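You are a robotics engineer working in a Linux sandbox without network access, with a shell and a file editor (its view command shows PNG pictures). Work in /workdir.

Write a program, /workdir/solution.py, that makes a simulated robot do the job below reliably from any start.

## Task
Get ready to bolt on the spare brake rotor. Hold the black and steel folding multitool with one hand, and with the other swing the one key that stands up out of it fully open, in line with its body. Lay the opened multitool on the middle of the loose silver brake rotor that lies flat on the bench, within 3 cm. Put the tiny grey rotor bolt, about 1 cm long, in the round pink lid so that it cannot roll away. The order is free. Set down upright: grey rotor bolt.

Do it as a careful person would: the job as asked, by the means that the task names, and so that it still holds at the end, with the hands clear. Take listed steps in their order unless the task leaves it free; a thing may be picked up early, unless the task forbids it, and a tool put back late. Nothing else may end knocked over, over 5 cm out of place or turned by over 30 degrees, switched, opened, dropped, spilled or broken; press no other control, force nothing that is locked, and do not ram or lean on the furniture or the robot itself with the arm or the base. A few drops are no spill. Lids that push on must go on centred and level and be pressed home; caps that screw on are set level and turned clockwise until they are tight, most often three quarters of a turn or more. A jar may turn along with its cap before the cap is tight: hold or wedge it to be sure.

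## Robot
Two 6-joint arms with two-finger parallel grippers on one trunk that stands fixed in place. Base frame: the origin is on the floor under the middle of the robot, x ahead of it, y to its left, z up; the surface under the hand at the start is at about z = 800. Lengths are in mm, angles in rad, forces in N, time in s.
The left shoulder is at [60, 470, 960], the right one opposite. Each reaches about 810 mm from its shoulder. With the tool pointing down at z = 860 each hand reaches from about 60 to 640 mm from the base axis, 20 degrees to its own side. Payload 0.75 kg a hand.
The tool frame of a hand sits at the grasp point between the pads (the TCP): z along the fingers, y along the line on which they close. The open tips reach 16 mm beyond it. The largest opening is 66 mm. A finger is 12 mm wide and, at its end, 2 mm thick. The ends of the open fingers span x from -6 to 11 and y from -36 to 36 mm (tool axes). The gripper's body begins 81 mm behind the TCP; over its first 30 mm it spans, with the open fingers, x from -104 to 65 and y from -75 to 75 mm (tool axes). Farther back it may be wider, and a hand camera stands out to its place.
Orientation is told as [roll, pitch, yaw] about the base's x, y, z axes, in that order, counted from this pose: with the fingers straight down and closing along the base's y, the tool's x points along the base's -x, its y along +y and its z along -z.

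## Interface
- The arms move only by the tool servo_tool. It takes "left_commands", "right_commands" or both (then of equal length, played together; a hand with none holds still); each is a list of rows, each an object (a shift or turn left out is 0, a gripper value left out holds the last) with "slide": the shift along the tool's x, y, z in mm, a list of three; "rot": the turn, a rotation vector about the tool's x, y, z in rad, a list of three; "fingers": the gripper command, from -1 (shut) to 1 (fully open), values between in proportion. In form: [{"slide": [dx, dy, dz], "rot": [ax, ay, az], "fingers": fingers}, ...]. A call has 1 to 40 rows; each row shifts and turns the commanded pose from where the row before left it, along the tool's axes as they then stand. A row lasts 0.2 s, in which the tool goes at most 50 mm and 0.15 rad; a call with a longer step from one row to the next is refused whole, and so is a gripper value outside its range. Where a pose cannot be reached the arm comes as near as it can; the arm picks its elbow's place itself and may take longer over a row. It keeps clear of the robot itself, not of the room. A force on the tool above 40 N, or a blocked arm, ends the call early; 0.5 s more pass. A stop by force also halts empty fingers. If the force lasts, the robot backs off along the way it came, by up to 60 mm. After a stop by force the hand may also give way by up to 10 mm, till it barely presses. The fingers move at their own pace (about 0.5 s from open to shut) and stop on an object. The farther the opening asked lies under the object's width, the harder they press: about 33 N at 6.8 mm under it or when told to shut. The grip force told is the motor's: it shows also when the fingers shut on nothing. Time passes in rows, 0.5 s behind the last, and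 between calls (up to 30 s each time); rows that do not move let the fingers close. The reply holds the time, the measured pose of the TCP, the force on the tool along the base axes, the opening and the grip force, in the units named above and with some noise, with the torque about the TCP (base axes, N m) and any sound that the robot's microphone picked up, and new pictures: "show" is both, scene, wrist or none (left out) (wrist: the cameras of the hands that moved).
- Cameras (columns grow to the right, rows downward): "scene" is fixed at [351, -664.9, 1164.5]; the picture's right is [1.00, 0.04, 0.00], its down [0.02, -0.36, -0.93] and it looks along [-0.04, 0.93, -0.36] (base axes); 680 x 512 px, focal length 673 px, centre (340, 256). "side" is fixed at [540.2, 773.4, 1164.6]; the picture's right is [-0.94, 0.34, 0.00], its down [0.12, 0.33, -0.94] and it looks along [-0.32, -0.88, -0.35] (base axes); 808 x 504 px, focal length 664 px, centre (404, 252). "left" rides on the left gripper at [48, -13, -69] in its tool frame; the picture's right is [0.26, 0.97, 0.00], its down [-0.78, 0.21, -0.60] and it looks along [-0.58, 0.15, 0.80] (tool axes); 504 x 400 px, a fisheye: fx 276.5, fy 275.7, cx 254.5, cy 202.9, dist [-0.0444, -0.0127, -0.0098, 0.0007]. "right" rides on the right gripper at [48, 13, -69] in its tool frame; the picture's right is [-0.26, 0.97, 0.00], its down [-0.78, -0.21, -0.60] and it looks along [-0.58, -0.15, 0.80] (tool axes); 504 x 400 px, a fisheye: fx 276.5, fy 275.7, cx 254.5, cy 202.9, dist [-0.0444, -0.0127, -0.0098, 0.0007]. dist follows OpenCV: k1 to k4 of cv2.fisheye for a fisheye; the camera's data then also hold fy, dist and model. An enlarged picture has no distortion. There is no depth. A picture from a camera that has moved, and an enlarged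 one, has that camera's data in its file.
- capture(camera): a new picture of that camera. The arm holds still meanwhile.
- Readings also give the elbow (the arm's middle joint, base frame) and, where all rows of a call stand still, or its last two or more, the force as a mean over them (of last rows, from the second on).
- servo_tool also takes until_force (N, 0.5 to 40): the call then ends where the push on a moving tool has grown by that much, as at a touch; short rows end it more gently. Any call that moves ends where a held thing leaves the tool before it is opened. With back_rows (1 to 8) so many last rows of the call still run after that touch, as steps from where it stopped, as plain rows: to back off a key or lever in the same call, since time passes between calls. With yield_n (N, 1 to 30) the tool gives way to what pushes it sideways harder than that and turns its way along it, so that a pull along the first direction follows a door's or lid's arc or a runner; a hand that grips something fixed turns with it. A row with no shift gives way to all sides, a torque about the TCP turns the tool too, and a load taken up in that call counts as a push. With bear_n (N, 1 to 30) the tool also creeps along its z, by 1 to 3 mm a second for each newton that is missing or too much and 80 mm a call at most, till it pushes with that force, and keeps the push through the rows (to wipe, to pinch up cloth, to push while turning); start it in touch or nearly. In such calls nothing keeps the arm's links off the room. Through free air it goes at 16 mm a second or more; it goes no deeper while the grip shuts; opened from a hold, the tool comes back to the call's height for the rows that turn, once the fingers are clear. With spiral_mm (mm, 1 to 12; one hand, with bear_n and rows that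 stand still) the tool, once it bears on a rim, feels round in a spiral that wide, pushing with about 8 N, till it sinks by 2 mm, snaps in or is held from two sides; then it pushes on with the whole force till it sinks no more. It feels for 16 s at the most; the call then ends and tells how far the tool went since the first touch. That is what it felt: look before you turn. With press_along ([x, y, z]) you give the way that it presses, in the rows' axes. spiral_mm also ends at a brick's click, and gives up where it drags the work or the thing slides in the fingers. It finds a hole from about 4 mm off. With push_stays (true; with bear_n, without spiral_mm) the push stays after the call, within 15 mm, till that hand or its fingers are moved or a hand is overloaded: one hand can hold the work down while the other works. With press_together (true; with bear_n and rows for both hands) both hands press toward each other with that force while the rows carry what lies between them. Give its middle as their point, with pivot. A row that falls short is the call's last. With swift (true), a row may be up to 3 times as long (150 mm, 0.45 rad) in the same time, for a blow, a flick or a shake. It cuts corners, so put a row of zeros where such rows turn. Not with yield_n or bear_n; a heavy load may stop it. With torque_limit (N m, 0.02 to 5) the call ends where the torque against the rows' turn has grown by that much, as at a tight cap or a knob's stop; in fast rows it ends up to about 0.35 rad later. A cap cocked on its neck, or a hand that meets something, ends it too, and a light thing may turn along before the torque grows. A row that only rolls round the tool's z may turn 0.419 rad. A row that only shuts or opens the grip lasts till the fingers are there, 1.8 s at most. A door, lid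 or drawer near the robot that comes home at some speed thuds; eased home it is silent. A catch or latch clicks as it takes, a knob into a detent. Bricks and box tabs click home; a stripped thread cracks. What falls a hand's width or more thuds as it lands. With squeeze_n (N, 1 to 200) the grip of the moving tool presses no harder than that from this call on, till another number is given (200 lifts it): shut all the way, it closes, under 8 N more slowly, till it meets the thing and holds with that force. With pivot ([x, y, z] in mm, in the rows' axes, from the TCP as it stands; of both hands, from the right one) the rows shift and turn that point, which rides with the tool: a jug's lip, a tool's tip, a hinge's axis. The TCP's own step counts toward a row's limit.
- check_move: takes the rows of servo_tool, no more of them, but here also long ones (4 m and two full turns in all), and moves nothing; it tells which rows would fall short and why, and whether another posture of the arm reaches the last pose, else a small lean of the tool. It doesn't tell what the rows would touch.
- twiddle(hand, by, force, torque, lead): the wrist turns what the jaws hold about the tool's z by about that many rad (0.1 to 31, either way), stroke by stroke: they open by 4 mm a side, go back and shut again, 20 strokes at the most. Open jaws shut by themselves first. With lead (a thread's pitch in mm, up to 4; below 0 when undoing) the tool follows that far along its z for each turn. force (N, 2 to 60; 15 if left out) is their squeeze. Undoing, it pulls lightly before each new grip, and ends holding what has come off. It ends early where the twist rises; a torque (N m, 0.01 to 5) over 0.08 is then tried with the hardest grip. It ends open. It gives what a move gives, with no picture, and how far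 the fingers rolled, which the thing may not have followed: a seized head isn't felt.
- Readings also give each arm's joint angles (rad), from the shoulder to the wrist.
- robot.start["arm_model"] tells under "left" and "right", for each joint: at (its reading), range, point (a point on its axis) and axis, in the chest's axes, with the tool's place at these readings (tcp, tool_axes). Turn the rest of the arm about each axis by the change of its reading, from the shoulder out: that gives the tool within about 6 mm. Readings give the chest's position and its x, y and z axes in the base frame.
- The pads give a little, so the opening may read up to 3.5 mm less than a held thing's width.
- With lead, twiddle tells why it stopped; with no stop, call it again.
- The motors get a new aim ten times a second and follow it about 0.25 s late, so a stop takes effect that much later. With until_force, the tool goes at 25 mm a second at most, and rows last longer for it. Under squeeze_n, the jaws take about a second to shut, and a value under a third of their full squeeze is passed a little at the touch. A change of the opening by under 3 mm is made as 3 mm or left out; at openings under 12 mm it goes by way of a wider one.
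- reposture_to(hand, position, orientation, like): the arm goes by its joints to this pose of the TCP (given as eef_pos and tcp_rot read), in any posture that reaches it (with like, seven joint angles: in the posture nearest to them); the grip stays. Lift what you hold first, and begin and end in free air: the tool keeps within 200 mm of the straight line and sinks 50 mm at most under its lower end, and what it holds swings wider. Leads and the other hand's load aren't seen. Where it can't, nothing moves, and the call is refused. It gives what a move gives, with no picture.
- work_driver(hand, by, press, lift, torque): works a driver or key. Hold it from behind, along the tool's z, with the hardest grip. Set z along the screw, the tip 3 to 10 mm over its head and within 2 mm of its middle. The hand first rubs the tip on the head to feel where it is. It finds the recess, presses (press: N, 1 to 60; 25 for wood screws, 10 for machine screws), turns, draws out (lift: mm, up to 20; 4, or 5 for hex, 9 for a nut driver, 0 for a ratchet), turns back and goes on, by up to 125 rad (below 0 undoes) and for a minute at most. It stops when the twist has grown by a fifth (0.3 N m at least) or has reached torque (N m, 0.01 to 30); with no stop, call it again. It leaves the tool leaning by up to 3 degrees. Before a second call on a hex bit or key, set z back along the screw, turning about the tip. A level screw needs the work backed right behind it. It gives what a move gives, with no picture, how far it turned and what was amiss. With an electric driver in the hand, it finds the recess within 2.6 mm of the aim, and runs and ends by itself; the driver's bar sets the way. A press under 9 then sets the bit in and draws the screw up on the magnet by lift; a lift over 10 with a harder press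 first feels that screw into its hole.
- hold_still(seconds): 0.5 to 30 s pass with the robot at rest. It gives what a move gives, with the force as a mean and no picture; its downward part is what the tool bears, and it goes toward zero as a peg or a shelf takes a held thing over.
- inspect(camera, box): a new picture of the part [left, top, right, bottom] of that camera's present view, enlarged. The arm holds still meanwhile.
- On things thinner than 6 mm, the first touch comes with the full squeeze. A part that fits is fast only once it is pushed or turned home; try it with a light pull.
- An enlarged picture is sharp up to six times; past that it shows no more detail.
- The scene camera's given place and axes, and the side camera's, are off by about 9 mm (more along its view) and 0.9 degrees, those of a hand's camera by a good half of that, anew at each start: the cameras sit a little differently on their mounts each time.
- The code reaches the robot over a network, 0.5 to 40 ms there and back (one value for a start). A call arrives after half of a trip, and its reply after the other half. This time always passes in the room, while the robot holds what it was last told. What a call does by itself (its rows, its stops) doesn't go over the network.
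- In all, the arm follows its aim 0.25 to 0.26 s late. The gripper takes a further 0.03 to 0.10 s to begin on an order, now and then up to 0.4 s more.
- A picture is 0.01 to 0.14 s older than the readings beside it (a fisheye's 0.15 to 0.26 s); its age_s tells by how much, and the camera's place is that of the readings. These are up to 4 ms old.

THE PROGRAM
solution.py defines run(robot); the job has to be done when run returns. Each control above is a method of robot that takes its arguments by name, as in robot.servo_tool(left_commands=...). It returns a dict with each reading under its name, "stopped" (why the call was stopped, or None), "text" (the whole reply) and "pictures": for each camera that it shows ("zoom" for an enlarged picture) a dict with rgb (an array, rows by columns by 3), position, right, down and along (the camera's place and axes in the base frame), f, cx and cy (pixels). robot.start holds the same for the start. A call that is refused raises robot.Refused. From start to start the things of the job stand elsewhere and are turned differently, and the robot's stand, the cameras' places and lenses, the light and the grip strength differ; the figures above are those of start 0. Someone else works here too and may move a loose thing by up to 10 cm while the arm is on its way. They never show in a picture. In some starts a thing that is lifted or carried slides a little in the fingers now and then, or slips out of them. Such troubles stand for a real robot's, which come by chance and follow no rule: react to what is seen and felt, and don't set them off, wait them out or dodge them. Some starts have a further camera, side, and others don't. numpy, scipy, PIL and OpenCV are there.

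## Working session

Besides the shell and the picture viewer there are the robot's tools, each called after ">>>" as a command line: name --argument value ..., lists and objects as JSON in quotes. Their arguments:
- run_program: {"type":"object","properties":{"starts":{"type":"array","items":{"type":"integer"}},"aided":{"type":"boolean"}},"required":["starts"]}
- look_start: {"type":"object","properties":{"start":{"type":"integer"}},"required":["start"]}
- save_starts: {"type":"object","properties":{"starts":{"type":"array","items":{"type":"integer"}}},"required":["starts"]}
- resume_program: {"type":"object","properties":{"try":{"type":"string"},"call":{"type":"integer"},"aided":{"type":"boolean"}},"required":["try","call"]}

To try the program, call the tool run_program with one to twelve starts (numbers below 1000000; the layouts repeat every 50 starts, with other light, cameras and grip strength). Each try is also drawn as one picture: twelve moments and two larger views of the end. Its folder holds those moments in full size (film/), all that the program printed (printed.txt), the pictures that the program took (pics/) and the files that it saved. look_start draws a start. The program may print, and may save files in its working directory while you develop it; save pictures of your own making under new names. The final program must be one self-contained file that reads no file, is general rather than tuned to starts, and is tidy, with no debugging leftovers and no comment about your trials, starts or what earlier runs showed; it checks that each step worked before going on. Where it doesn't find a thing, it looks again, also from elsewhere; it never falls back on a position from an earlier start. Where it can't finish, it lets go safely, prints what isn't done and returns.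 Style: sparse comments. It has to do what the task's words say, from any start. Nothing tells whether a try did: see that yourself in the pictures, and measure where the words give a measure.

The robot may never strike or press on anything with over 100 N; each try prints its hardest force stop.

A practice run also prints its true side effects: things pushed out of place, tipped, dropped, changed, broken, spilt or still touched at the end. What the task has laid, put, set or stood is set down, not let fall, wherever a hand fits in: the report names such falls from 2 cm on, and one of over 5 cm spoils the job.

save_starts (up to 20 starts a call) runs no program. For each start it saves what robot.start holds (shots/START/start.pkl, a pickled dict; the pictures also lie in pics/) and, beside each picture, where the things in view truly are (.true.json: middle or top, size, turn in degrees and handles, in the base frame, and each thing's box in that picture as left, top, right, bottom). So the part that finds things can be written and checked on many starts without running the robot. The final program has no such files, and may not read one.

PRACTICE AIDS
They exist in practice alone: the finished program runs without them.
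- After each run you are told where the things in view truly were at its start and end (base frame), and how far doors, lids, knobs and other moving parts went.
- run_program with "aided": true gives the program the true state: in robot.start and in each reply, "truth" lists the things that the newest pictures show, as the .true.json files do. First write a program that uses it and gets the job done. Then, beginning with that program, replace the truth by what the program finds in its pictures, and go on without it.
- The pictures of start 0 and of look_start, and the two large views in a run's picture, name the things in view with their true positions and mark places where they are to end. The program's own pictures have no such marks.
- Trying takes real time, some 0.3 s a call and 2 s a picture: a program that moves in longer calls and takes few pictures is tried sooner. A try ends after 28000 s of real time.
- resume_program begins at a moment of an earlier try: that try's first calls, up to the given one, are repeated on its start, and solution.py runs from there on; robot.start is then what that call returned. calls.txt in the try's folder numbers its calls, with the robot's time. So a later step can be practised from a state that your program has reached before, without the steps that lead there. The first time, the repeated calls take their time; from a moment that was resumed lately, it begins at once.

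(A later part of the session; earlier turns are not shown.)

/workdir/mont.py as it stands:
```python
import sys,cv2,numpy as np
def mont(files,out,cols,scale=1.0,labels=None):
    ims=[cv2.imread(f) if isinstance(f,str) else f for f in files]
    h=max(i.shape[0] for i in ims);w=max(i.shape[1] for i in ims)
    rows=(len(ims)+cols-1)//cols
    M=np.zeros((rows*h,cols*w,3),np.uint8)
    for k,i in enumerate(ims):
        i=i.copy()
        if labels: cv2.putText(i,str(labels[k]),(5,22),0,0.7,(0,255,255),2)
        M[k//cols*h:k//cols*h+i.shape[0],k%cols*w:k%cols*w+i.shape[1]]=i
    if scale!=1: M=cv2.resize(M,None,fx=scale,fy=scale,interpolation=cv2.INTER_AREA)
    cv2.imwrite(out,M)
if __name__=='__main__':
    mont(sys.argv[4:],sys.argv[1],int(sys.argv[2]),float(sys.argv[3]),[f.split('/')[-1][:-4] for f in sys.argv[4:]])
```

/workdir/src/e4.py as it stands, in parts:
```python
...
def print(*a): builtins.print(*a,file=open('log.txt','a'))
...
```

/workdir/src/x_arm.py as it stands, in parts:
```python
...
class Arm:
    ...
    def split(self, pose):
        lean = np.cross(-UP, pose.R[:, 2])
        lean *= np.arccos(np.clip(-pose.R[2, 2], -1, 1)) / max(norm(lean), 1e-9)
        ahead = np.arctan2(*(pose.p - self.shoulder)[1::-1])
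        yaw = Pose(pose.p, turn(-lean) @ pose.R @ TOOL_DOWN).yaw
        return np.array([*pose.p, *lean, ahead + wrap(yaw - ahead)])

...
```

```bash
cd /workdir && cat runs/050_start429/pics/032_zoom.json | head -c 600; echo; python3 - <<'EOF'
import glob,cv2
from mont import mont
def bycall(s):
    calls=[l.split() for l in open(f'runs/050_start{s}/calls.txt')]
    pc=[int(c[0]) for c in calls if c[3] in('inspect','capture')]
    fs=[f for f in sorted(glob.glob(f'runs/050_start{s}/pics/*.png')) if not f.split('/')[-1].startswith('000')]
    print(s,len(pc),len(fs))
    return dict(zip(pc,fs))
ims=[];labs=[]
for s,cs in ((429,(25,27,29)),(434,(21,24,26)),(429,(163,165,180)),(423,(147,150,162))):
    m=bycall(s)
    for c in cs:
        if c in m:
            i=cv2.imread(m[c]); k=330/max(i.shape[:2]); ims.append(cv2.resize(i,None,fx=k,fy=k,interpolation=cv2.INTER_AREA)); labs.append(f'{s}:{c}')
mont(ims,'v/a.png',3,1.0,labs)
EOF
```

```text
{"position": [382.3, -284.8, 904.5], "right": [-0.3011, 0.9535, -0.008], "down": [0.7235, 0.234, 0.6495], "along": [0.6211, 0.1898, -0.7604], "f": 1391.2, "cx": 246.6, "cy": 604.2, "age_s": 0.176}
429 129 129
434 97 97
429 129 129
423 93 93
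```

View /workdir/v/a.png

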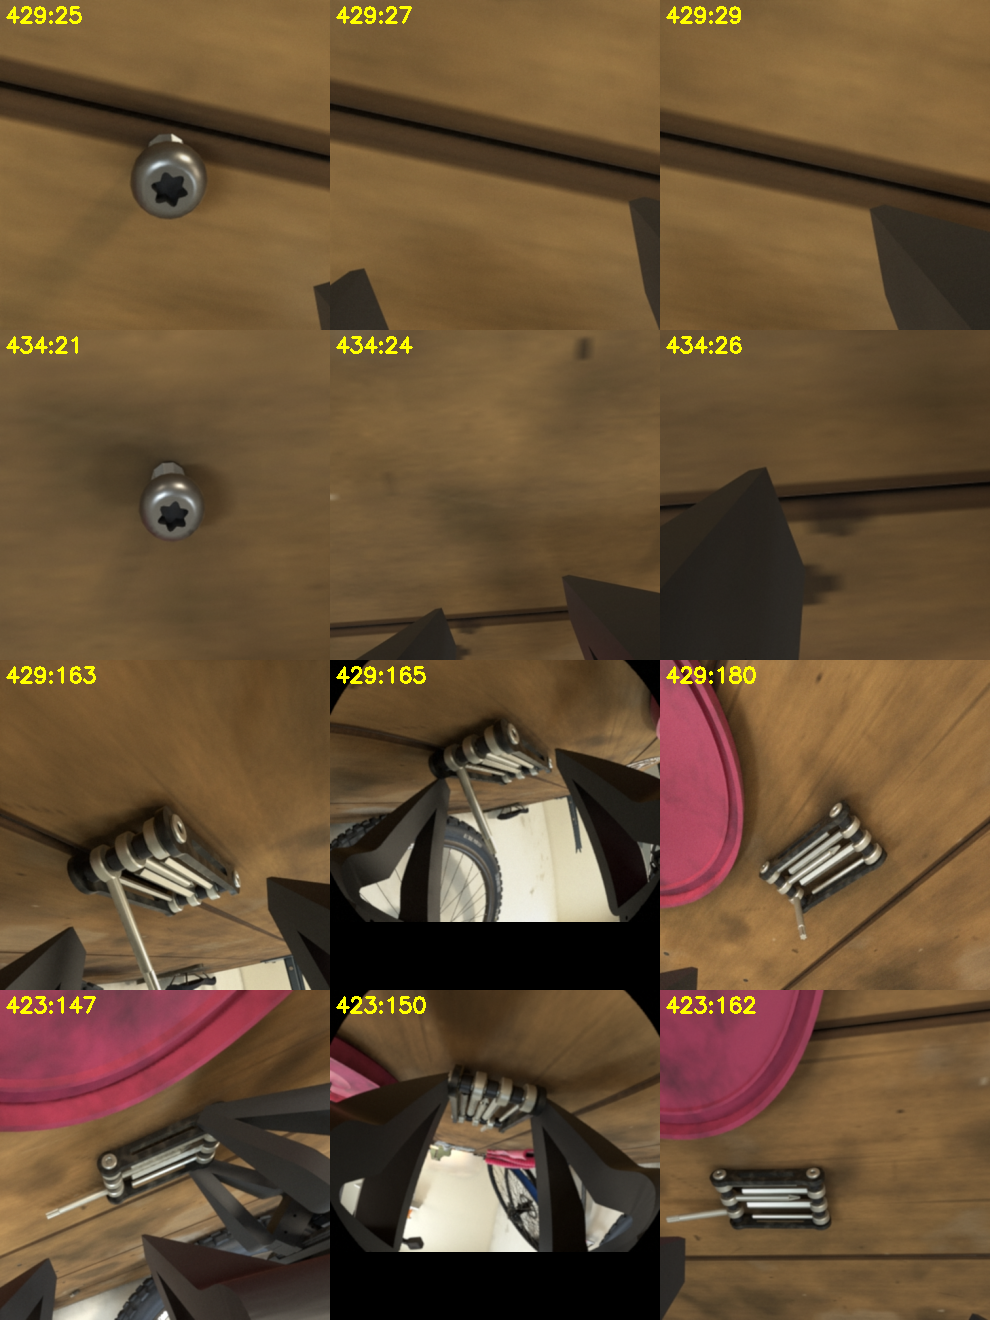

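>>> run_program --starts '[450,452,453,454,456,457,458,460,461,462,463,465]'

```text
start 450: the program ran to its end; ended at 349 s after 227 calls; force stops 0; side effects: none; picture: runs/051_start450/film.png
truly, at the start (base frame, mm): folding multitool middle [504.0, -90.0, 807.0], turned -90.0 degrees; star key middle [512.0, -116.0, 821.0], turned to 70.0 degrees (shut 0.0, open 180.0); slotted brake rotor middle [397.0, 266.0, 801.0], turned 16.0 degrees; spare bolt middle [350.0, -213.0, 805.0], turned -108.0 degrees; pink lid top [330.0, -19.0, 802.0], turned -109.0 degrees; pink tub lid middle [330.0, -19.0, 806.0], turned -109.0 degrees; four millimetre key middle [496.0, -75.0, 807.0], turned to -0.0 degrees (shut 0.0, open 180.0); five millimetre key middle [507.0, -78.0, 807.0], turned to -0.0 degrees (shut 0.0, open 180.0); thinnest hex key middle [517.0, -68.0, 807.0], turned to -0.0 degrees (shut 0.0, open 180.0); three millimetre key middle [490.0, -109.0, 807.0], turned to -0.0 degrees (shut 0.0, open 180.0); cross-head key middle [501.0, -108.0, 807.0], turned to -0.0 degrees (shut 0.0, open 180.0)
truly, at the end (base frame, mm): folding multitool middle [398.0, 274.0, 809.0], turned -89.0 degrees; star key middle [407.0, 228.0, 809.0], turned to 180.0 degrees (shut 0.0, open 180.0); slotted brake rotor middle [397.0, 266.0, 801.0], turned 16.0 degrees; spare bolt middle [321.0, -36.0, 807.0], turned -90.0 degrees; pink lid top [330.0, -18.0, 802.0], turned -108.0 degrees; four millimetre key middle [390.0, 289.0, 809.0], turned to -0.0 degrees (shut 0.0, open 180.0); five millimetre key middle [401.0, 287.0, 809.0], turned to -0.0 degrees (shut 0.0, open 180.0); thinnest hex key middle [412.0, 296.0, 809.0], turned to -0.0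 degrees (shut 0.0, open 180.0); three millimetre key middle [385.0, 255.0, 809.0], turned to -0.0 degrees (shut 0.0, open 180.0); cross-head key middle [396.0, 256.0, 809.0], turned to -0.0 degrees (shut 0.0, open 180.0); pink rag middle [624.0, -424.0, 816.0], its own corners [[625.0, -274.0, 803.0], [603.0, -524.0, 803.0], [605.0, -567.0, 806.0], [737.0, -359.0, 808.0]], 38% lying open; green star driver middle [380.0, 829.0, 806.0], turned -90.0 degrees; grey shop towel middle [379.0, -800.0, 806.0], its own corners [[238.0, -649.0, 805.0], [252.0, -946.0, 803.0], [507.0, -951.0, 807.0], [518.0, -653.0, 803.0]], 89% lying open
truly, parts that move: star key turns from 0 (shut) to 180 (open) degrees: 70 at the start, 70 to 180 on the way, 180 at the end; four millimetre key turns from 0 (shut) to 180 (open) degrees: -0 at the start, -0 to -0 on the way, -0 at the end; five millimetre key turns from 0 (shut) to 180 (open) degrees: -0 at the start, -0 to -0 on the way, -0 at the end; thinnest hex key turns from 0 (shut) to 180 (open) degrees: -0 at the start, -0 to -0 on the way, -0 at the end; three millimetre key turns from 0 (shut) to 180 (open) degrees: -0 at the start, -0 to -0 on the way, -0 at the end; cross-head key turns from 0 (shut) to 180 (open) degrees: -0 at the start, -0 to -0 on the way, -0 at the end; pliers handle turns from 0 (shut) to 32 (open) degrees: 0 at the start, 0 to 0 on the way, 0 at the end

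start 452: the program ran to its end; ended at 341 s after 218 calls; force stops 0; side effects: none; picture: runs/051_start452/film.png
truly, at the start (base frame, mm): folding multitool middle [470.0, -66.0, 807.0], turned -90.0 degrees; star key middle [478.0, -92.0, 821.0], turned to 70.0 degrees (shut 0.0, open 180.0); slotted brake rotor middle [367.0, 202.0, 801.0], turned -122.0 degrees; spare bolt middle [532.0, -216.0, 805.0], turned -8.0 degrees; pink lid top [318.0, -65.0, 802.0], turned 171.0 degrees; pink tub lid middle [318.0, -65.0, 806.0], turned 171.0 degrees; three millimetre key middle [456.0, -85.0, 807.0], turned to -0.0 degrees (shut 0.0, open 180.0); four millimetre key middle [462.0, -51.0, 807.0], turned to -0.0 degrees (shut 0.0, open 180.0); cross-head key middle [467.0, -84.0, 807.0], turned to -0.0 degrees (shut 0.0, open 180.0); five millimetre key middle [473.0, -53.0, 807.0], turned to -0.0 degrees (shut 0.0, open 180.0); thinnest hex key middle [483.0, -44.0, 807.0], turned to -0.0 degrees (shut 0.0, open 180.0); pink rag middle [624.0, -424.0, 816.0], its own corners [[625.0, -274.0, 803.0], [603.0, -524.0, 803.0], [605.0, -567.0, 806.0], [737.0, -359.0, 808.0]], 38% lying open
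truly, at the end (base frame, mm): folding multitool middle [369.0, 208.0, 809.0], turned -89.0 degrees; star key middle [378.0, 163.0, 809.0], turned to 180.0 degrees (shut 0.0, open 180.0); slotted brake rotor middle [367.0, 202.0, 801.0], turned -122.0 degrees; spare bolt middle [305.0, -72.0, 807.0], turned -145.0 degrees; pink lid top [318.0, -65.0, 802.0], turned 171.0 degrees; four millimetre key middle [360.0, 224.0, 809.0], turned to -0.0 degrees (shut 0.0, open 180.0); thinnest hex key middle [382.0, 230.0, 809.0], turned to -0.0 degrees (shut 0.0, open 180.0); five millimetre key middle [371.0, 221.0, 809.0], turned to -0.0 degrees (shut 0.0, open 180.0); three millimetre key middle [356.0, 189.0, 809.0], turned to -0.0 degrees (shut 0.0, open 180.0); cross-head key middle [367.0, 191.0, 809.0], turned to -0.0 degrees (shut 0.0, open 180.0); pink rag middle [624.0, -424.0, 816.0], its own corners [[625.0, -274.0, 803.0], [603.0, -524.0, 803.0], [605.0, -567.0, 806.0], [737.0, -359.0, 808.0]], 38% lying open; pink tub lid middle [318.0, -65.0, 806.0], turned 171.0 degrees; green star driver middle [380.0, 829.0, 806.0], turned -90.0 degrees
truly, parts that move: star key turns from 0 (shut) to 180 (open) degrees: 70 at the start, 70 to 180 on the way, 180 at the end; three millimetre key turns from 0 (shut) to 180 (open) degrees: -0 at the start, -0 to -0 on the way, -0 at the end; four millimetre key turns from 0 (shut) to 180 (open) degrees: -0 at the start, -0 to -0 on the way, -0 at the end; cross-head key turns from 0 (shut) to 180 (open) degrees: -0 at the start, -0 to -0 on the way, -0 at the end; five millimetre key turns from 0 (shut) to 180 (open) degrees: -0 at the start, -0 to -0 on the way, -0 at the end; thinnest hex key turns from 0 (shut) to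 180 (open) degrees: -0 at the start, -0 to -0 on the way, -0 at the end; pliers handle turns from 0 (shut) to 32 (open) degrees: 0 at the start, 0 to 0 on the way, 0 at the end

start 453: the program ran to its end; ended at 391 s after 242 calls; force stops 0; side effects: none; picture: runs/051_start453/film.png
truly, at the start (base frame, mm): folding multitool middle [494.0, -88.0, 807.0], turned -90.0 degrees; star key middle [502.0, -114.0, 821.0], turned to 70.0 degrees (shut 0.0, open 180.0); slotted brake rotor middle [368.0, 246.0, 801.0], turned 33.0 degrees; spare bolt middle [517.0, -155.0, 805.0], turned -79.0 degrees; pink lid top [317.0, -81.0, 802.0], turned -163.0 degrees; pink tub lid middle [317.0, -81.0, 806.0], turned -163.0 degrees; three millimetre key middle [480.0, -107.0, 807.0], turned to -0.0 degrees (shut 0.0, open 180.0); cross-head key middle [491.0, -106.0, 807.0], turned to -0.0 degrees (shut 0.0, open 180.0); four millimetre key middle [486.0, -73.0, 807.0], turned to -0.0 degrees (shut 0.0, open 180.0); five millimetre key middle [497.0, -75.0, 807.0], turned to -0.0 degrees (shut 0.0, open 180.0); thinnest hex key middle [507.0, -66.0, 807.0], turned to -0.0 degrees (shut 0.0, open 180.0); pink rag middle [624.0, -374.0, 816.0], its own corners [[625.0, -224.0, 803.0], [603.0, -474.0, 803.0], [605.0, -517.0, 806.0], [737.0, -309.0, 808.0]], 38% lying open; combination pliers middle [761.0, -307.0, 805.0], turned -173.0 degrees
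truly, at the end (base frame, mm): folding multitool middle [372.0, 254.0, 809.0], turned -104.0 degrees; star key middle [369.0, 207.0, 809.0], turned to 180.0 degrees (shut 0.0, open 180.0); slotted brake rotor middle [368.0, 246.0, 801.0], turned 33.0 degrees; spare bolt middle [304.0, -99.0, 807.0], turned 34.0 degrees; pink lid top [317.0, -81.0, 802.0], turned -163.0 degrees; four millimetre key middle [368.0, 271.0, 809.0], turned to -0.0 degrees (shut 0.0, open 180.0); five millimetre key middle [378.0, 265.0, 809.0], turned to -0.0 degrees (shut 0.0, open 180.0); thinnest hex key middle [390.0, 272.0, 809.0], turned to -0.0 degrees (shut 0.0, open 180.0); three millimetre key middle [354.0, 238.0, 809.0], turned to -0.0 degrees (shut 0.0, open 180.0); cross-head key middle [365.0, 237.0, 809.0], turned to -0.0 degrees (shut 0.0, open 180.0); pink tub lid middle [317.0, -81.0, 806.0], turned -163.0 degrees; pink rag middle [624.0, -374.0, 816.0], its own corners [[625.0, -224.0, 803.0], [603.0, -474.0, 803.0], [605.0, -517.0, 806.0], [737.0, -309.0, 808.0]], 38% lying open; grey shop towel middle [379.0, -750.0, 806.0], its own corners [[238.0, -599.0, 805.0], [252.0, -896.0, 803.0], [507.0, -901.0, 807.0], [518.0, -603.0, 803.0]], 89% lying open
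truly, parts that move: star key turns from 0 (shut) to 180 (open) degrees: 70 at the start, 69 to 180 on the way, 180 at the end; three millimetre key turns from 0 (shut) to 180 (open) degrees: -0 at the start, -0 to -0 on the way, -0 at the end; cross-head key turns from 0 (shut) to 180 (open) degrees: -0 at the start, -0 to -0 on the way, -0 at the end; four millimetre key turns from 0 (shut) to 180 (open) degrees: -0 at the start, -0 to -0 on the way, -0 at the end; five millimetre key turns from 0 (shut) to 180 (open) degrees: -0 at the start, -0 to -0 on the way, -0 at the end; thinnest hex key turns from 0 (shut) to 180 (open) degrees: -0 at the start, -0 to -0 on the way, -0 at the end; pliers handle turns from 0 (shut) to 32 (open) degrees: 0 at the start, 0 to 0 on the way, 0 at the end

start 454: the program ran to its end; ended at 351 s after 217 calls; force stops 0; side effects: none; picture: runs/051_start454/film.png
truly, at the start (base frame, mm): folding multitool middle [501.0, 53.0, 807.0], turned -90.0 degrees; star key middle [509.0, 27.0, 821.0], turned to 70.0 degrees (shut 0.0, open 180.0); slotted brake rotor middle [389.0, 299.0, 801.0], turned 148.0 degrees; spare bolt middle [507.0, -63.0, 805.0], turned -177.0 degrees; pink lid top [301.0, -39.0, 802.0], turned 178.0 degrees; four millimetre key middle [493.0, 68.0, 807.0], turned to -0.0 degrees (shut 0.0, open 180.0); pink tub lid middle [301.0, -39.0, 806.0], turned 178.0 degrees; five millimetre key middle [504.0, 65.0, 807.0], turned to -0.0 degrees (shut 0.0, open 180.0); thinnest hex key middle [515.0, 75.0, 807.0], turned to -0.0 degrees (shut 0.0, open 180.0); three millimetre key middle [488.0, 34.0, 807.0], turned to -0.0 degrees (shut 0.0, open 180.0); cross-head key middle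 [498.0, 35.0, 807.0], turned to -0.0 degrees (shut 0.0, open 180.0)
truly, at the end (base frame, mm): folding multitool middle [390.0, 306.0, 809.0], turned -89.0 degrees; star key middle [399.0, 260.0, 809.0], turned to 180.0 degrees (shut 0.0, open 180.0); slotted brake rotor middle [388.0, 299.0, 801.0], turned 148.0 degrees; spare bolt middle [292.0, -59.0, 807.0], turned 156.0 degrees; pink lid top [301.0, -39.0, 802.0], turned 178.0 degrees; four millimetre key middle [382.0, 321.0, 809.0], turned to -0.0 degrees (shut 0.0, open 180.0); five millimetre key middle [393.0, 319.0, 809.0], turned to -0.0 degrees (shut 0.0, open 180.0); thinnest hex key middle [403.0, 328.0, 809.0], turned to -0.0 degrees (shut 0.0, open 180.0); three millimetre key middle [377.0, 286.0, 809.0], turned to -0.0 degrees (shut 0.0, open 180.0); cross-head key middle [388.0, 288.0, 809.0], turned to -0.0 degrees (shut 0.0, open 180.0); pink rag middle [624.0, -424.0, 816.0], its own corners [[625.0, -274.0, 803.0], [603.0, -524.0, 803.0], [605.0, -567.0, 806.0], [737.0, -359.0, 808.0]], 38% lying open; pink tub lid middle [301.0, -39.0, 806.0], turned 178.0 degrees; green star driver middle [380.0, 829.0, 806.0], turned -90.0 degrees
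truly, parts that move: star key turns from 0 (shut) to 180 (open) degrees: 70 at the start, 70 to 180 on the way, 180 at the end; four millimetre key turns from 0 (shut) to 180 (open) degrees: -0 at the start, -0 to -0 on the way, -0 at the end; five millimetre key turns from 0 (shut) to 180 (open) degrees: -0 at the start, -0 to -0 on the way, -0 at the end; thinnest hex key turns from 0 (shut) to 180 (open) degrees: -0 at the start, -0 to -0 on the way, -0 at the end; three millimetre key turns from 0 (shut) to 180 (open) degrees: -0 at the start, -0 to -0 on the way, -0 at the end; cross-head key turns from 0 (shut) to 180 (open) degrees: -0 at the start, -0 to -0 on the way, -0 at the end; pliers handle turns from 0 (shut) to 32 (open) degrees: 0 at the start, 0 to 0 on the way, 0 at the end

start 456: the program ran to its end; ended at 354 s after 228 calls; force stops 0; side effects: none; picture: runs/051_start456/film.png
truly, at the start (base frame, mm): folding multitool middle [561.0, -158.0, 807.0], turned -90.0 degrees; star key middle [569.0, -184.0, 821.0], turned to 70.0 degrees (shut 0.0, open 180.0); slotted brake rotor middle [360.0, 228.0, 801.0], turned 21.0 degrees; spare bolt middle [575.0, -229.0, 805.0], turned -141.0 degrees; pink lid top [373.0, -114.0, 802.0], turned -168.0 degrees; three millimetre key middle [548.0, -177.0, 807.0], turned to -0.0 degrees (shut 0.0, open 180.0); cross-head key middle [558.0, -176.0, 807.0], turned to -0.0 degrees (shut 0.0, open 180.0); pink tub lid middle [373.0, -114.0, 806.0], turned -168.0 degrees; four millimetre key middle [553.0, -143.0, 807.0], turned to -0.0 degrees (shut 0.0, open 180.0); five millimetre key middle [564.0, -145.0, 807.0], turned to -0.0 degrees (shut 0.0, open 180.0); thinnest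 hex key middle [574.0, -136.0, 807.0], turned to -0.0 degrees (shut 0.0, open 180.0); pink rag middle [674.0, -424.0, 816.0], its own corners [[675.0, -273.0, 803.0], [653.0, -524.0, 803.0], [656.0, -567.0, 806.0], [787.0, -358.0, 808.0]], 38% lying open; combination pliers middle [811.0, -357.0, 805.0], turned -173.0 degrees; pliers handle middle [808.0, -375.0, 805.0], turned to 0.0 degrees (shut 0.0, open 32.0); headset top cap middle [813.0, -445.0, 803.0], turned -90.0 degrees; long cap bolt middle [836.0, -398.0, 803.0], turned -167.0 degrees
truly, at the end (base frame, mm): folding multitool middle [362.0, 236.0, 809.0], turned -101.0 degrees; star key middle [362.0, 190.0, 809.0], turned to 180.0 degrees (shut 0.0, open 180.0); slotted brake rotor middle [360.0, 228.0, 801.0], turned 21.0 degrees; spare bolt middle [360.0, -128.0, 807.0], turned -117.0 degrees; pink lid top [373.0, -113.0, 802.0], turned -168.0 degrees; four millimetre key middle [357.0, 253.0, 809.0], turned to -0.0 degrees (shut 0.0, open 180.0); thinnest hex key middle [380.0, 255.0, 809.0], turned to -0.0 degrees (shut 0.0, open 180.0); five millimetre key middle [367.0, 248.0, 809.0], turned to -0.0 degrees (shut 0.0, open 180.0); three millimetre key middle [346.0, 220.0, 809.0], turned to -0.0 degrees (shut 0.0, open 180.0); cross-head key middle [356.0, 219.0, 809.0], turned to -0.0 degrees (shut 0.0, open 180.0); pink tub lid middle [373.0, -113.0, 806.0], turned -168.0 degrees; green star driver middle [430.0, 829.0, 806.0], turned -90.0 degrees; pink rag middle [674.0, -424.0, 816.0], its own corners [[675.0, -273.0, 803.0], [653.0, -524.0, 803.0], [656.0, -567.0, 806.0], [787.0, -358.0, 808.0]], 38% lying open
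truly, parts that move: star key turns from 0 (shut) to 180 (open) degrees: 70 at the start, 70 to 180 on the way, 180 at the end; three millimetre key turns from 0 (shut) to 180 (open) degrees: -0 at the start, -0 to -0 on the way, -0 at the end; cross-head key turns from 0 (shut) to 180 (open) degrees: -0 at the start, -0 to -0 on the way, -0 at the end; four millimetre key turns from 0 (shut) to 180 (open) degrees: -0 at the start, -0 to -0 on the way, -0 at the end; five millimetre key turns from 0 (shut) to 180 (open) degrees: -0 at the start, -0 to -0 on the way, -0 at the end; thinnest hex key turns from 0 (shut) to 180 (open) degrees: -0 at the start, -0 to -0 on the way, -0 at the end; pliers handle turns from 0 (shut) to 32 (open) degrees: 0 at the start, 0 to 0 on the way, 0 at the end

start 457: the program ran to its end; ended at 369 s after 238 calls; force stops 0; side effects: none; picture: runs/051_start457/film.png
truly, at the start (base frame, mm): folding multitool middle [435.0, -182.0, 807.0], turned -90.0 degrees; star key middle [443.0, -208.0, 821.0], turned to 70.0 degrees (shut 0.0, open 180.0); slotted brake rotor middle [375.0, 214.0, 801.0], turned 65.0 degrees; spare bolt middle [537.0, -181.0, 805.0], turned -167.0 degrees; pink lid top [315.0, -9.0, 802.0], turned 170.0 degrees; pink tub lid middle [315.0, -9.0, 806.0], turned 170.0 degrees; cross-head key middle [432.0, -200.0, 807.0], turned to -0.0 degrees (shut 0.0, open 180.0); three millimetre key middle [421.0, -201.0, 807.0], turned to -0.0 degrees (shut 0.0, open 180.0); five millimetre key middle [438.0, -169.0, 807.0], turned to -0.0 degrees (shut 0.0, open 180.0); four millimetre key middle [427.0, -167.0, 807.0], turned to -0.0 degrees (shut 0.0, open 180.0); thinnest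 hex key middle [448.0, -160.0, 807.0], turned to -0.0 degrees (shut 0.0, open 180.0); pink rag middle [624.0, -474.0, 816.0], its own corners [[625.0, -324.0, 803.0], [603.0, -574.0, 803.0], [605.0, -617.0, 806.0], [737.0, -409.0, 808.0]], 38% lying open; combination pliers middle [761.0, -407.0, 805.0], turned -173.0 degrees; pliers handle middle [757.0, -425.0, 805.0], turned to 0.0 degrees (shut 0.0, open 32.0); long cap bolt middle [786.0, -449.0, 803.0], turned -167.0 degrees; cable adjuster middle [819.0, -251.0, 804.0], turned 132.0 degrees
truly, at the end (base frame, mm): folding multitool middle [378.0, 220.0, 809.0], turned -86.0 degrees; star key middle [389.0, 175.0, 809.0], turned to 180.0 degrees (shut 0.0, open 180.0); slotted brake rotor middle [375.0, 214.0, 801.0], turned 65.0 degrees; spare bolt middle [305.0, -29.0, 807.0], turned -137.0 degrees; pink lid top [315.0, -9.0, 802.0], turned 170.0 degrees; four millimetre key middle [368.0, 235.0, 809.0], turned to -0.0 degrees (shut 0.0, open 180.0); thinnest hex key middle [390.0, 243.0, 809.0], turned to -0.0 degrees (shut 0.0, open 180.0); five millimetre key middle [379.0, 233.0, 809.0], turned to -0.0 degrees (shut 0.0, open 180.0); three millimetre key middle [365.0, 200.0, 809.0], turned to -0.0 degrees (shut 0.0, open 180.0); cross-head key middle [376.0, 202.0, 809.0], turned to -0.0 degrees (shut 0.0, open 180.0); green star driver middle [380.0, 779.0, 806.0], turned -90.0 degrees; pink rag middle [624.0, -474.0, 816.0], its own corners [[625.0, -324.0, 803.0], [603.0, -574.0, 803.0], [605.0, -617.0, 806.0], [737.0, -409.0, 808.0]], 38% lying open
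truly, parts that move: star key turns from 0 (shut) to 180 (open) degrees: 70 at the start, 70 to 180 on the way, 180 at the end; cross-head key turns from 0 (shut) to 180 (open) degrees: -0 at the start, -0 to -0 on the way, -0 at the end; three millimetre key turns from 0 (shut) to 180 (open) degrees: -0 at the start, -0 to -0 on the way, -0 at the end; five millimetre key turns from 0 (shut) to 180 (open) degrees: -0 at the start, -0 to -0 on the way, -0 at the end; four millimetre key turns from 0 (shut) to 180 (open) degrees: -0 at the start, -0 to -0 on the way, -0 at the end; thinnest hex key turns from 0 (shut) to 180 (open) degrees: -0 at the start, -0 to -0 on the way, -0 at the end; pliers handle turns from 0 (shut) to 32 (open) degrees: 0 at the start, 0 to 0 on the way, 0 at the end; inner race turns from 0 (shut) to 360 (open) degrees: 0 at the start, 0 to 0 on the way, 0 at the end

start 458: the program ran to its end; ended at 355 s after 234 calls; force stops 0; side effects: none; picture: runs/051_start458/film.png
truly, at the start (base frame, mm): folding multitool middle [591.0, 73.0, 807.0], turned -90.0 degrees; star key middle [599.0, 47.0, 821.0], turned to 70.0 degrees (shut 0.0, open 180.0); slotted brake rotor middle [461.0, 159.0, 801.0], turned 76.0 degrees; spare bolt middle [509.0, -214.0, 805.0], turned -99.0 degrees; pink lid top [360.0, -153.0, 802.0], turned -170.0 degrees; pink tub lid middle [360.0, -153.0, 806.0], turned -170.0 degrees; four millimetre key middle [583.0, 88.0, 807.0], turned to -0.0 degrees (shut 0.0, open 180.0); five millimetre key middle [594.0, 85.0, 807.0], turned to -0.0 degrees (shut 0.0, open 180.0); three millimetre key middle [578.0, 54.0, 807.0], turned to -0.0 degrees (shut 0.0, open 180.0); thinnest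 hex key middle [605.0, 94.0, 807.0], turned to -0.0 degrees (shut 0.0, open 180.0); cross-head key middle [588.0, 55.0, 807.0], turned to -0.0 degrees (shut 0.0, open 180.0); pink rag middle [674.0, -424.0, 816.0], its own corners [[675.0, -274.0, 803.0], [653.0, -524.0, 803.0], [655.0, -567.0, 806.0], [787.0, -359.0, 808.0]], 38% lying open
truly, at the end (base frame, mm): folding multitool middle [462.0, 165.0, 809.0], turned -88.0 degrees; star key middle [472.0, 119.0, 809.0], turned to 180.0 degrees (shut 0.0, open 180.0); slotted brake rotor middle [461.0, 159.0, 801.0], turned 76.0 degrees; spare bolt middle [346.0, -168.0, 807.0], turned -82.0 degrees; pink lid top [361.0, -152.0, 802.0], turned -170.0 degrees; pink tub lid middle [361.0, -152.0, 806.0], turned -170.0 degrees; four millimetre key middle [454.0, 180.0, 809.0], turned to -0.0 degrees (shut 0.0, open 180.0); thinnest hex key middle [475.0, 186.0, 809.0], turned to -0.0 degrees (shut 0.0, open 180.0); five millimetre key middle [465.0, 177.0, 809.0], turned to -0.0 degrees (shut 0.0, open 180.0); three millimetre key middle [449.0, 145.0, 809.0], turned to -0.0 degrees (shut 0.0, open 180.0); cross-head key middle [460.0, 147.0, 809.0], turned to -0.0 degrees (shut 0.0, open 180.0); pink rag middle [674.0, -424.0, 816.0], its own corners [[675.0, -274.0, 803.0], [653.0, -524.0, 803.0], [655.0, -567.0, 806.0], [787.0, -359.0, 808.0]], 38% lying open; green star driver middle [430.0, 829.0, 806.0], turned -90.0 degrees
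truly, parts that move: star key turns from 0 (shut) to 180 (open) degrees: 70 at the start, 70 to 180 on the way, 180 at the end; four millimetre key turns from 0 (shut) to 180 (open) degrees: -0 at the start, -0 to -0 on the way, -0 at the end; five millimetre key turns from 0 (shut) to 180 (open) degrees: -0 at the start, -0 to -0 on the way, -0 at the end; three millimetre key turns from 0 (shut) to 180 (open) degrees: -0 at the start, -0 to -0 on the way, -0 at the end; thinnest hex key turns from 0 (shut) to 180 (open) degrees: -0 at the start, -0 to -0 on the way, -0 at the end; cross-head key turns from 0 (shut) to 180 (open) degrees: -0 at the start, -0 to -0 on the way, -0 at the end; pliers handle turns from 0 (shut) to 32 (open) degrees: 0 at the start, 0 to 0 on the way, 0 at the end; mountain bike axle turns from 0 (shut) to 360 (open) degrees: -0 at the start, -0 to -0 on the way, -0 at the end

start 460: the program ran to its end; ended at 384 s after 245 calls; force stops 0; side effects: none; picture: runs/051_start460/film.png
truly, at the start (base frame, mm): folding multitool middle [481.0, -94.0, 807.0], turned -90.0 degrees; star key middle [489.0, -120.0, 821.0], turned to 70.0 degrees (shut 0.0, open 180.0); slotted brake rotor middle [487.0, 210.0, 801.0], turned -132.0 degrees; spare bolt middle [429.0, -254.0, 805.0], turned -153.0 degrees; pink lid top [311.0, -140.0, 802.0], turned 0.0 degrees; four millimetre key middle [473.0, -79.0, 807.0], turned to -0.0 degrees (shut 0.0, open 180.0); five millimetre key middle [484.0, -81.0, 807.0], turned to -0.0 degrees (shut 0.0, open 180.0); thinnest hex key middle [494.0, -72.0, 807.0], turned to -0.0 degrees (shut 0.0, open 180.0); pink tub lid middle [311.0, -140.0, 806.0], turned 0.0 degrees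; three millimetre key middle [467.0, -113.0, 807.0], turned to -0.0 degrees (shut 0.0, open 180.0); cross-head key middle [478.0, -112.0, 807.0], turned to -0.0 degrees (shut 0.0, open 180.0); pink rag middle [624.0, -424.0, 816.0], its own corners [[625.0, -274.0, 803.0], [603.0, -524.0, 803.0], [605.0, -567.0, 806.0], [737.0, -359.0, 808.0]], 38% lying open; combination pliers middle [761.0, -357.0, 805.0], turned -173.0 degrees; pliers handle middle [757.0, -375.0, 805.0], turned to 0.0 degrees (shut 0.0, open 32.0)
truly, at the end (base frame, mm): folding multitool middle [488.0, 218.0, 809.0], turned -92.0 degrees; star key middle [495.0, 172.0, 809.0], turned to 180.0 degrees (shut 0.0, open 180.0); slotted brake rotor middle [487.0, 210.0, 801.0], turned -132.0 degrees; spare bolt middle [297.0, -153.0, 807.0], turned 3.0 degrees; pink lid top [312.0, -139.0, 802.0], turned 0.0 degrees; four millimetre key middle [481.0, 233.0, 809.0], turned to -0.0 degrees (shut 0.0, open 180.0); five millimetre key middle [491.0, 230.0, 809.0], turned to -0.0 degrees (shut 0.0, open 180.0); thinnest hex key middle [502.0, 239.0, 809.0], turned to -0.0 degrees (shut 0.0, open 180.0); pink tub lid middle [312.0, -139.0, 806.0], turned 0.0 degrees; three millimetre key middle [474.0, 199.0, 809.0], turned to -0.0 degrees (shut 0.0, open 180.0); cross-head key middle [485.0, 200.0, 809.0], turned to -0.0 degrees (shut 0.0, open 180.0); pink rag middle [624.0, -424.0, 816.0], its own corners [[625.0, -274.0, 803.0], [603.0, -524.0, 803.0], [605.0, -567.0, 806.0], [737.0, -359.0, 808.0]], 38% lying open; green star driver middle [380.0, 829.0, 806.0], turned -90.0 degrees
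truly, parts that move: star key turns from 0 (shut) to 180 (open) degrees: 70 at the start, 70 to 180 on the way, 180 at the end; four millimetre key turns from 0 (shut) to 180 (open) degrees: -0 at the start, -0 to -0 on the way, -0 at the end; five millimetre key turns from 0 (shut) to 180 (open) degrees: -0 at the start, -0 to -0 on the way, -0 at the end; thinnest hex key turns from 0 (shut) to 180 (open) degrees: -0 at the start, -0 to -0 on the way, -0 at the end; three millimetre key turns from 0 (shut) to 180 (open) degrees: -0 at the start, -0 to -0 on the way, -0 at the end; cross-head key turns from 0 (shut) to 180 (open) degrees: -0 at the start, -0 to -0 on the way, -0 at the end; pliers handle turns from 0 (shut) to 32 (open) degrees: 0 at the start, 0 to 0 on the way, 0 at the end

start 461: the program ran to its end; ended at 324 s after 215 calls; force stops 0; side effects: none; picture: runs/051_start461/film.png
truly, at the start (base frame, mm): folding multitool middle [485.0, 63.0, 807.0], turned -90.0 degrees; star key middle [493.0, 37.0, 821.0], turned to 70.0 degrees (shut 0.0, open 180.0); slotted brake rotor middle [433.0, 236.0, 801.0], turned -57.0 degrees; spare bolt middle [401.0, -266.0, 805.0], turned -179.0 degrees; pink lid top [337.0, -58.0, 802.0], turned 100.0 degrees; four millimetre key middle [477.0, 78.0, 807.0], turned to -0.0 degrees (shut 0.0, open 180.0); five millimetre key middle [488.0, 76.0, 807.0], turned to -0.0 degrees (shut 0.0, open 180.0); thinnest hex key middle [499.0, 85.0, 807.0], turned to -0.0 degrees (shut 0.0, open 180.0); three millimetre key middle [472.0, 44.0, 807.0], turned to -0.0 degrees (shut 0.0, open 180.0); cross-head key middle [482.0, 45.0, 807.0], turned to -0.0 degrees (shut 0.0, open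 180.0); pink tub lid middle [337.0, -58.0, 806.0], turned 100.0 degrees
truly, at the end (base frame, mm): folding multitool middle [434.0, 244.0, 809.0], turned -92.0 degrees; star key middle [440.0, 198.0, 809.0], turned to 180.0 degrees (shut 0.0, open 180.0); slotted brake rotor middle [433.0, 236.0, 801.0], turned -57.0 degrees; spare bolt middle [323.0, -76.0, 807.0], turned -154.0 degrees; pink lid top [337.0, -58.0, 802.0], turned 100.0 degrees; four millimetre key middle [427.0, 259.0, 809.0], turned to -0.0 degrees (shut 0.0, open 180.0); five millimetre key middle [437.0, 256.0, 809.0], turned to -0.0 degrees (shut 0.0, open 180.0); thinnest hex key middle [448.0, 265.0, 809.0], turned to -0.0 degrees (shut 0.0, open 180.0); three millimetre key middle [420.0, 225.0, 809.0], turned to -0.0 degrees (shut 0.0, open 180.0); cross-head key middle [431.0, 226.0, 809.0], turned to -0.0 degrees (shut 0.0, open 180.0); pink rag middle [624.0, -424.0, 816.0], its own corners [[625.0, -274.0, 803.0], [603.0, -524.0, 803.0], [605.0, -567.0, 806.0], [737.0, -359.0, 808.0]], 38% lying open; pink tub lid middle [337.0, -58.0, 806.0], turned 100.0 degrees; green star driver middle [380.0, 829.0, 806.0], turned -90.0 degrees; grey shop towel middle [379.0, -800.0, 806.0], its own corners [[238.0, -649.0, 805.0], [252.0, -946.0, 803.0], [507.0, -951.0, 807.0], [518.0, -653.0, 803.0]], 89% lying open
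truly, parts that move: star key turns from 0 (shut) to 180 (open) degrees: 70 at the start, 70 to 180 on the way, 180 at the end; four millimetre key turns from 0 (shut) to 180 (open) degrees: -0 at the start, -0 to -0 on the way, -0 at the end; five millimetre key turns from 0 (shut) to 180 (open) degrees: -0 at the start, -0 to -0 on the way, -0 at the end; thinnest hex key turns from 0 (shut) to 180 (open) degrees: -0 at the start, -0 to -0 on the way, -0 at the end; three millimetre key turns from 0 (shut) to 180 (open) degrees: -0 at the start, -0 to -0 on the way, -0 at the end; cross-head key turns from 0 (shut) to 180 (open) degrees: -0 at the start, -0 to -0 on the way, -0 at the end; pliers handle turns from 0 (shut) to 32 (open) degrees: 0 at the start, 0 to 0 on the way, 0 at the end

start 462: the program ran to its end; ended at 298 s after 192 calls; force stops 0; side effects: none; picture: runs/051_start462/film.png
truly, at the start (base frame, mm): folding multitool middle [514.0, 9.0, 807.0], turned -90.0 degrees; star key middle [522.0, -17.0, 821.0], turned to 70.0 degrees (shut 0.0, open 180.0); slotted brake rotor middle [348.0, 145.0, 801.0], turned -65.0 degrees; spare bolt middle [401.0, -251.0, 805.0], turned 7.0 degrees; pink lid top [322.0, -107.0, 802.0], turned -78.0 degrees; four millimetre key middle [506.0, 24.0, 807.0], turned to -0.0 degrees (shut 0.0, open 180.0); five millimetre key middle [517.0, 21.0, 807.0], turned to -0.0 degrees (shut 0.0, open 180.0); thinnest hex key middle [528.0, 30.0, 807.0], turned to -0.0 degrees (shut 0.0, open 180.0); three millimetre key middle [500.0, -10.0, 807.0], turned to -0.0 degrees (shut 0.0, open 180.0); cross-head key middle [511.0, -9.0, 807.0], turned to -0.0 degrees (shut 0.0, open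 180.0); pink tub lid middle [322.0, -107.0, 806.0], turned -78.0 degrees
truly, at the end (base frame, mm): folding multitool middle [350.0, 152.0, 809.0], turned -100.0 degrees; star key middle [349.0, 106.0, 809.0], turned to 180.0 degrees (shut 0.0, open 180.0); slotted brake rotor middle [348.0, 145.0, 801.0], turned -65.0 degrees; spare bolt middle [311.0, -124.0, 807.0], turned 30.0 degrees; pink lid top [322.0, -107.0, 802.0], turned -78.0 degrees; four millimetre key middle [344.0, 169.0, 809.0], turned to -0.0 degrees (shut 0.0, open 180.0); thinnest hex key middle [367.0, 171.0, 809.0], turned to -0.0 degrees (shut 0.0, open 180.0); five millimetre key middle [355.0, 164.0, 809.0], turned to -0.0 degrees (shut 0.0, open 180.0); three millimetre key middle [333.0, 136.0, 809.0], turned to -0.0 degrees (shut 0.0, open 180.0); cross-head key middle [344.0, 135.0, 809.0], turned to -0.0 degrees (shut 0.0, open 180.0); pink tub lid middle [322.0, -107.0, 806.0], turned -78.0 degrees; pink rag middle [624.0, -424.0, 816.0], its own corners [[625.0, -274.0, 803.0], [603.0, -524.0, 803.0], [605.0, -567.0, 806.0], [737.0, -359.0, 808.0]], 38% lying open; green star driver middle [380.0, 829.0, 806.0], turned -90.0 degrees
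truly, parts that move: star key turns from 0 (shut) to 180 (open) degrees: 70 at the start, 70 to 180 on the way, 180 at the end; four millimetre key turns from 0 (shut) to 180 (open) degrees: -0 at the start, -0 to -0 on the way, -0 at the end; five millimetre key turns from 0 (shut) to 180 (open) degrees: -0 at the start, -0 to -0 on the way, -0 at the end; thinnest hex key turns from 0 (shut) to 180 (open) degrees: -0 at the start, -0 to -0 on the way, -0 at the end; three millimetre key turns from 0 (shut) to 180 (open) degrees: -0 at the start, -0 to -0 on the way, -0 at the end; cross-head key turns from 0 (shut) to 180 (open) degrees: -0 at the start, -0 to -0 on the way, -0 at the end; pliers handle turns from 0 (shut) to 32 (open) degrees: 0 at the start, 0 to 0 on the way, 0 at the end; mountain bike axle turns from 0 (shut) to 360 (open) degrees: -0 at the start, -0 to -0 on the way, -0 at the end

start 463: the program ran to its end; ended at 287 s after 187 calls; force stops 0; side effects: none; picture: runs/051_start463/film.png
truly, at the start (base frame, mm): folding multitool middle [455.0, 17.0, 807.0], turned -90.0 degrees; star key middle [463.0, -9.0, 821.0], turned to 70.0 degrees (shut 0.0, open 180.0); slotted brake rotor middle [426.0, 185.0, 801.0], turned -38.0 degrees; spare bolt middle [464.0, -95.0, 805.0], turned -66.0 degrees; pink lid top [316.0, -74.0, 802.0], turned -88.0 degrees; pink tub lid middle [316.0, -74.0, 806.0], turned -88.0 degrees; four millimetre key middle [447.0, 32.0, 807.0], turned to -0.0 degrees (shut 0.0, open 180.0); five millimetre key middle [458.0, 30.0, 807.0], turned to -0.0 degrees (shut 0.0, open 180.0); thinnest hex key middle [469.0, 39.0, 807.0], turned to -0.0 degrees (shut 0.0, open 180.0);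 three millimetre key middle [441.0, -2.0, 807.0], turned to -0.0 degrees (shut 0.0, open 180.0); cross-head key middle [452.0, -1.0, 807.0], turned to -0.0 degrees (shut 0.0, open 180.0)
truly, at the end (base frame, mm): folding multitool middle [428.0, 192.0, 809.0], turned -86.0 degrees; star key middle [440.0, 147.0, 809.0], turned to 180.0 degrees (shut 0.0, open 180.0); slotted brake rotor middle [426.0, 185.0, 801.0], turned -38.0 degrees; spare bolt middle [305.0, -92.0, 807.0], turned -52.0 degrees; pink lid top [316.0, -74.0, 802.0], turned -88.0 degrees; four millimetre key middle [419.0, 206.0, 809.0], turned to -0.0 degrees (shut 0.0, open 180.0); thinnest hex key middle [440.0, 214.0, 809.0], turned to -0.0 degrees (shut 0.0, open 180.0); five millimetre key middle [430.0, 204.0, 809.0], turned to -0.0 degrees (shut 0.0, open 180.0); three millimetre key middle [416.0, 172.0, 809.0], turned to -0.0 degrees (shut 0.0, open 180.0); cross-head key middle [427.0, 174.0, 809.0], turned to -0.0 degrees (shut 0.0, open 180.0); pink tub lid middle [316.0, -74.0, 806.0], turned -88.0 degrees; pink rag middle [624.0, -424.0, 816.0], its own corners [[625.0, -274.0, 803.0], [603.0, -524.0, 803.0], [605.0, -567.0, 806.0], [737.0, -359.0, 808.0]], 38% lying open; green star driver middle [380.0, 829.0, 806.0], turned -90.0 degrees
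truly, parts that move: star key turns from 0 (shut) to 180 (open) degrees: 70 at the start, 70 to 180 on the way, 180 at the end; four millimetre key turns from 0 (shut) to 180 (open) degrees: -0 at the start, -0 to -0 on the way, -0 at the end; five millimetre key turns from 0 (shut) to 180 (open) degrees: -0 at the start, -0 to -0 on the way, -0 at the end; thinnest hex key turns from 0 (shut) to 180 (open) degrees: -0 at the start, -0 to -0 on the way, -0 at the end; three millimetre key turns from 0 (shut) to 180 (open) degrees: -0 at the start, -0 to -0 on the way, -0 at the end; cross-head key turns from 0 (shut) to 180 (open) degrees: -0 at the start, -0 to -0 on the way, -0 at the end; pliers handle turns from 0 (shut) to 32 (open) degrees: 0 at the start, 0 to 0 on the way, 0 at the end

start 465: the program ran to its end; ended at 351 s after 226 calls; force stops 0; side effects: none; picture: runs/051_start465/film.png
truly, at the start (base frame, mm): folding multitool middle [570.0, -142.0, 807.0], turned -90.0 degrees; star key middle [578.0, -168.0, 821.0], turned to 70.0 degrees (shut 0.0, open 180.0); slotted brake rotor middle [411.0, 144.0, 801.0], turned 108.0 degrees; spare bolt middle [528.0, -100.0, 805.0], turned 31.0 degrees; pink lid top [390.0, -94.0, 802.0], turned 1.0 degrees; pink tub lid middle [390.0, -94.0, 806.0], turned 1.0 degrees; three millimetre key middle [556.0, -161.0, 807.0], turned to -0.0 degrees (shut 0.0, open 180.0); cross-head key middle [567.0, -160.0, 807.0], turned to -0.0 degrees (shut 0.0, open 180.0); four millimetre key middle [562.0, -127.0, 807.0], turned to -0.0 degrees (shut 0.0, open 180.0); five millimetre key middle [573.0, -130.0, 807.0], turned to -0.0 degrees (shut 0.0, open 180.0); thinnest hex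 key middle [583.0, -121.0, 807.0], turned to -0.0 degrees (shut 0.0, open 180.0); pink rag middle [674.0, -424.0, 816.0], its own corners [[675.0, -274.0, 803.0], [653.0, -524.0, 803.0], [655.0, -567.0, 806.0], [787.0, -359.0, 808.0]], 38% lying open
truly, at the end (base frame, mm): folding multitool middle [412.0, 152.0, 809.0], turned -94.0 degrees; star key middle [417.0, 106.0, 809.0], turned to 180.0 degrees (shut 0.0, open 180.0); slotted brake rotor middle [411.0, 144.0, 801.0], turned 108.0 degrees; spare bolt middle [375.0, -109.0, 807.0], turned 12.0 degrees; pink lid top [390.0, -94.0, 802.0], turned 1.0 degrees; four millimetre key middle [405.0, 168.0, 809.0], turned to -0.0 degrees (shut 0.0, open 180.0); thinnest hex key middle [427.0, 172.0, 809.0], turned to -0.0 degrees (shut 0.0, open 180.0); five millimetre key middle [415.0, 164.0, 809.0], turned to -0.0 degrees (shut 0.0, open 180.0); three millimetre key middle [397.0, 134.0, 809.0], turned to -0.0 degrees (shut 0.0, open 180.0); cross-head key middle [408.0, 134.0, 809.0], turned to -0.0 degrees (shut 0.0, open 180.0); pink tub lid middle [390.0, -94.0, 806.0], turned 1.0 degrees; pink rag middle [674.0, -424.0, 816.0], its own corners [[675.0, -274.0, 803.0], [653.0, -524.0, 803.0], [655.0, -567.0, 806.0], [787.0, -359.0, 808.0]], 38% lying open; green star driver middle [430.0, 829.0, 806.0], turned -90.0 degrees
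truly, parts that move: star key turns from 0 (shut) to 180 (open) degrees: 70 at the start, 70 to 180 on the way, 180 at the end; three millimetre key turns from 0 (shut) to 180 (open) degrees: -0 at the start, -0 to -0 on the way, -0 at the end; cross-head key turns from 0 (shut) to 180 (open) degrees: -0 at the start, -0 to -0 on the way, -0 at the end; four millimetre key turns from 0 (shut) to 180 (open) degrees: -0 at the start, -0 to -0 on the way, -0 at the end; five millimetre key turns from 0 (shut) to 180 (open) degrees: -0 at the start, -0 to -0 on the way, -0 at the end; thinnest hex key turns from 0 (shut) to 180 (open) degrees: -0 at the start, -0 to -0 on the way, -0 at the end; pliers handle turns from 0 (shut) to 32 (open) degrees: 0 at the start, 0 to 0 on the way, 0 at the end
```

```bash
cd /workdir; for d in runs/051_start*; do echo "${d#runs/} printed=$(wc -c < $d/printed.txt) $(grep reposture $d/calls.txt | cut -d' ' -f1 | tr '\n' ' ')"; done
```

```text
051_start450 printed=0 1 2 225 227 
051_start452 printed=0 1 2 32 34 216 218 
051_start453 printed=0 1 2 91 93 240 242 
051_start454 printed=0 1 2 215 217 
051_start456 printed=0 1 2 226 228 
051_start457 printed=0 1 2 236 238 
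051_start458 printed=0 1 2 232 234 
051_start460 printed=0 1 2 29 31 243 245 
051_start461 printed=0 1 2 213 215 
051_start462 printed=0 1 2 190 192 
051_start463 printed=0 1 2 185 187 
051_start465 printed=0 1 2 224 226 
```

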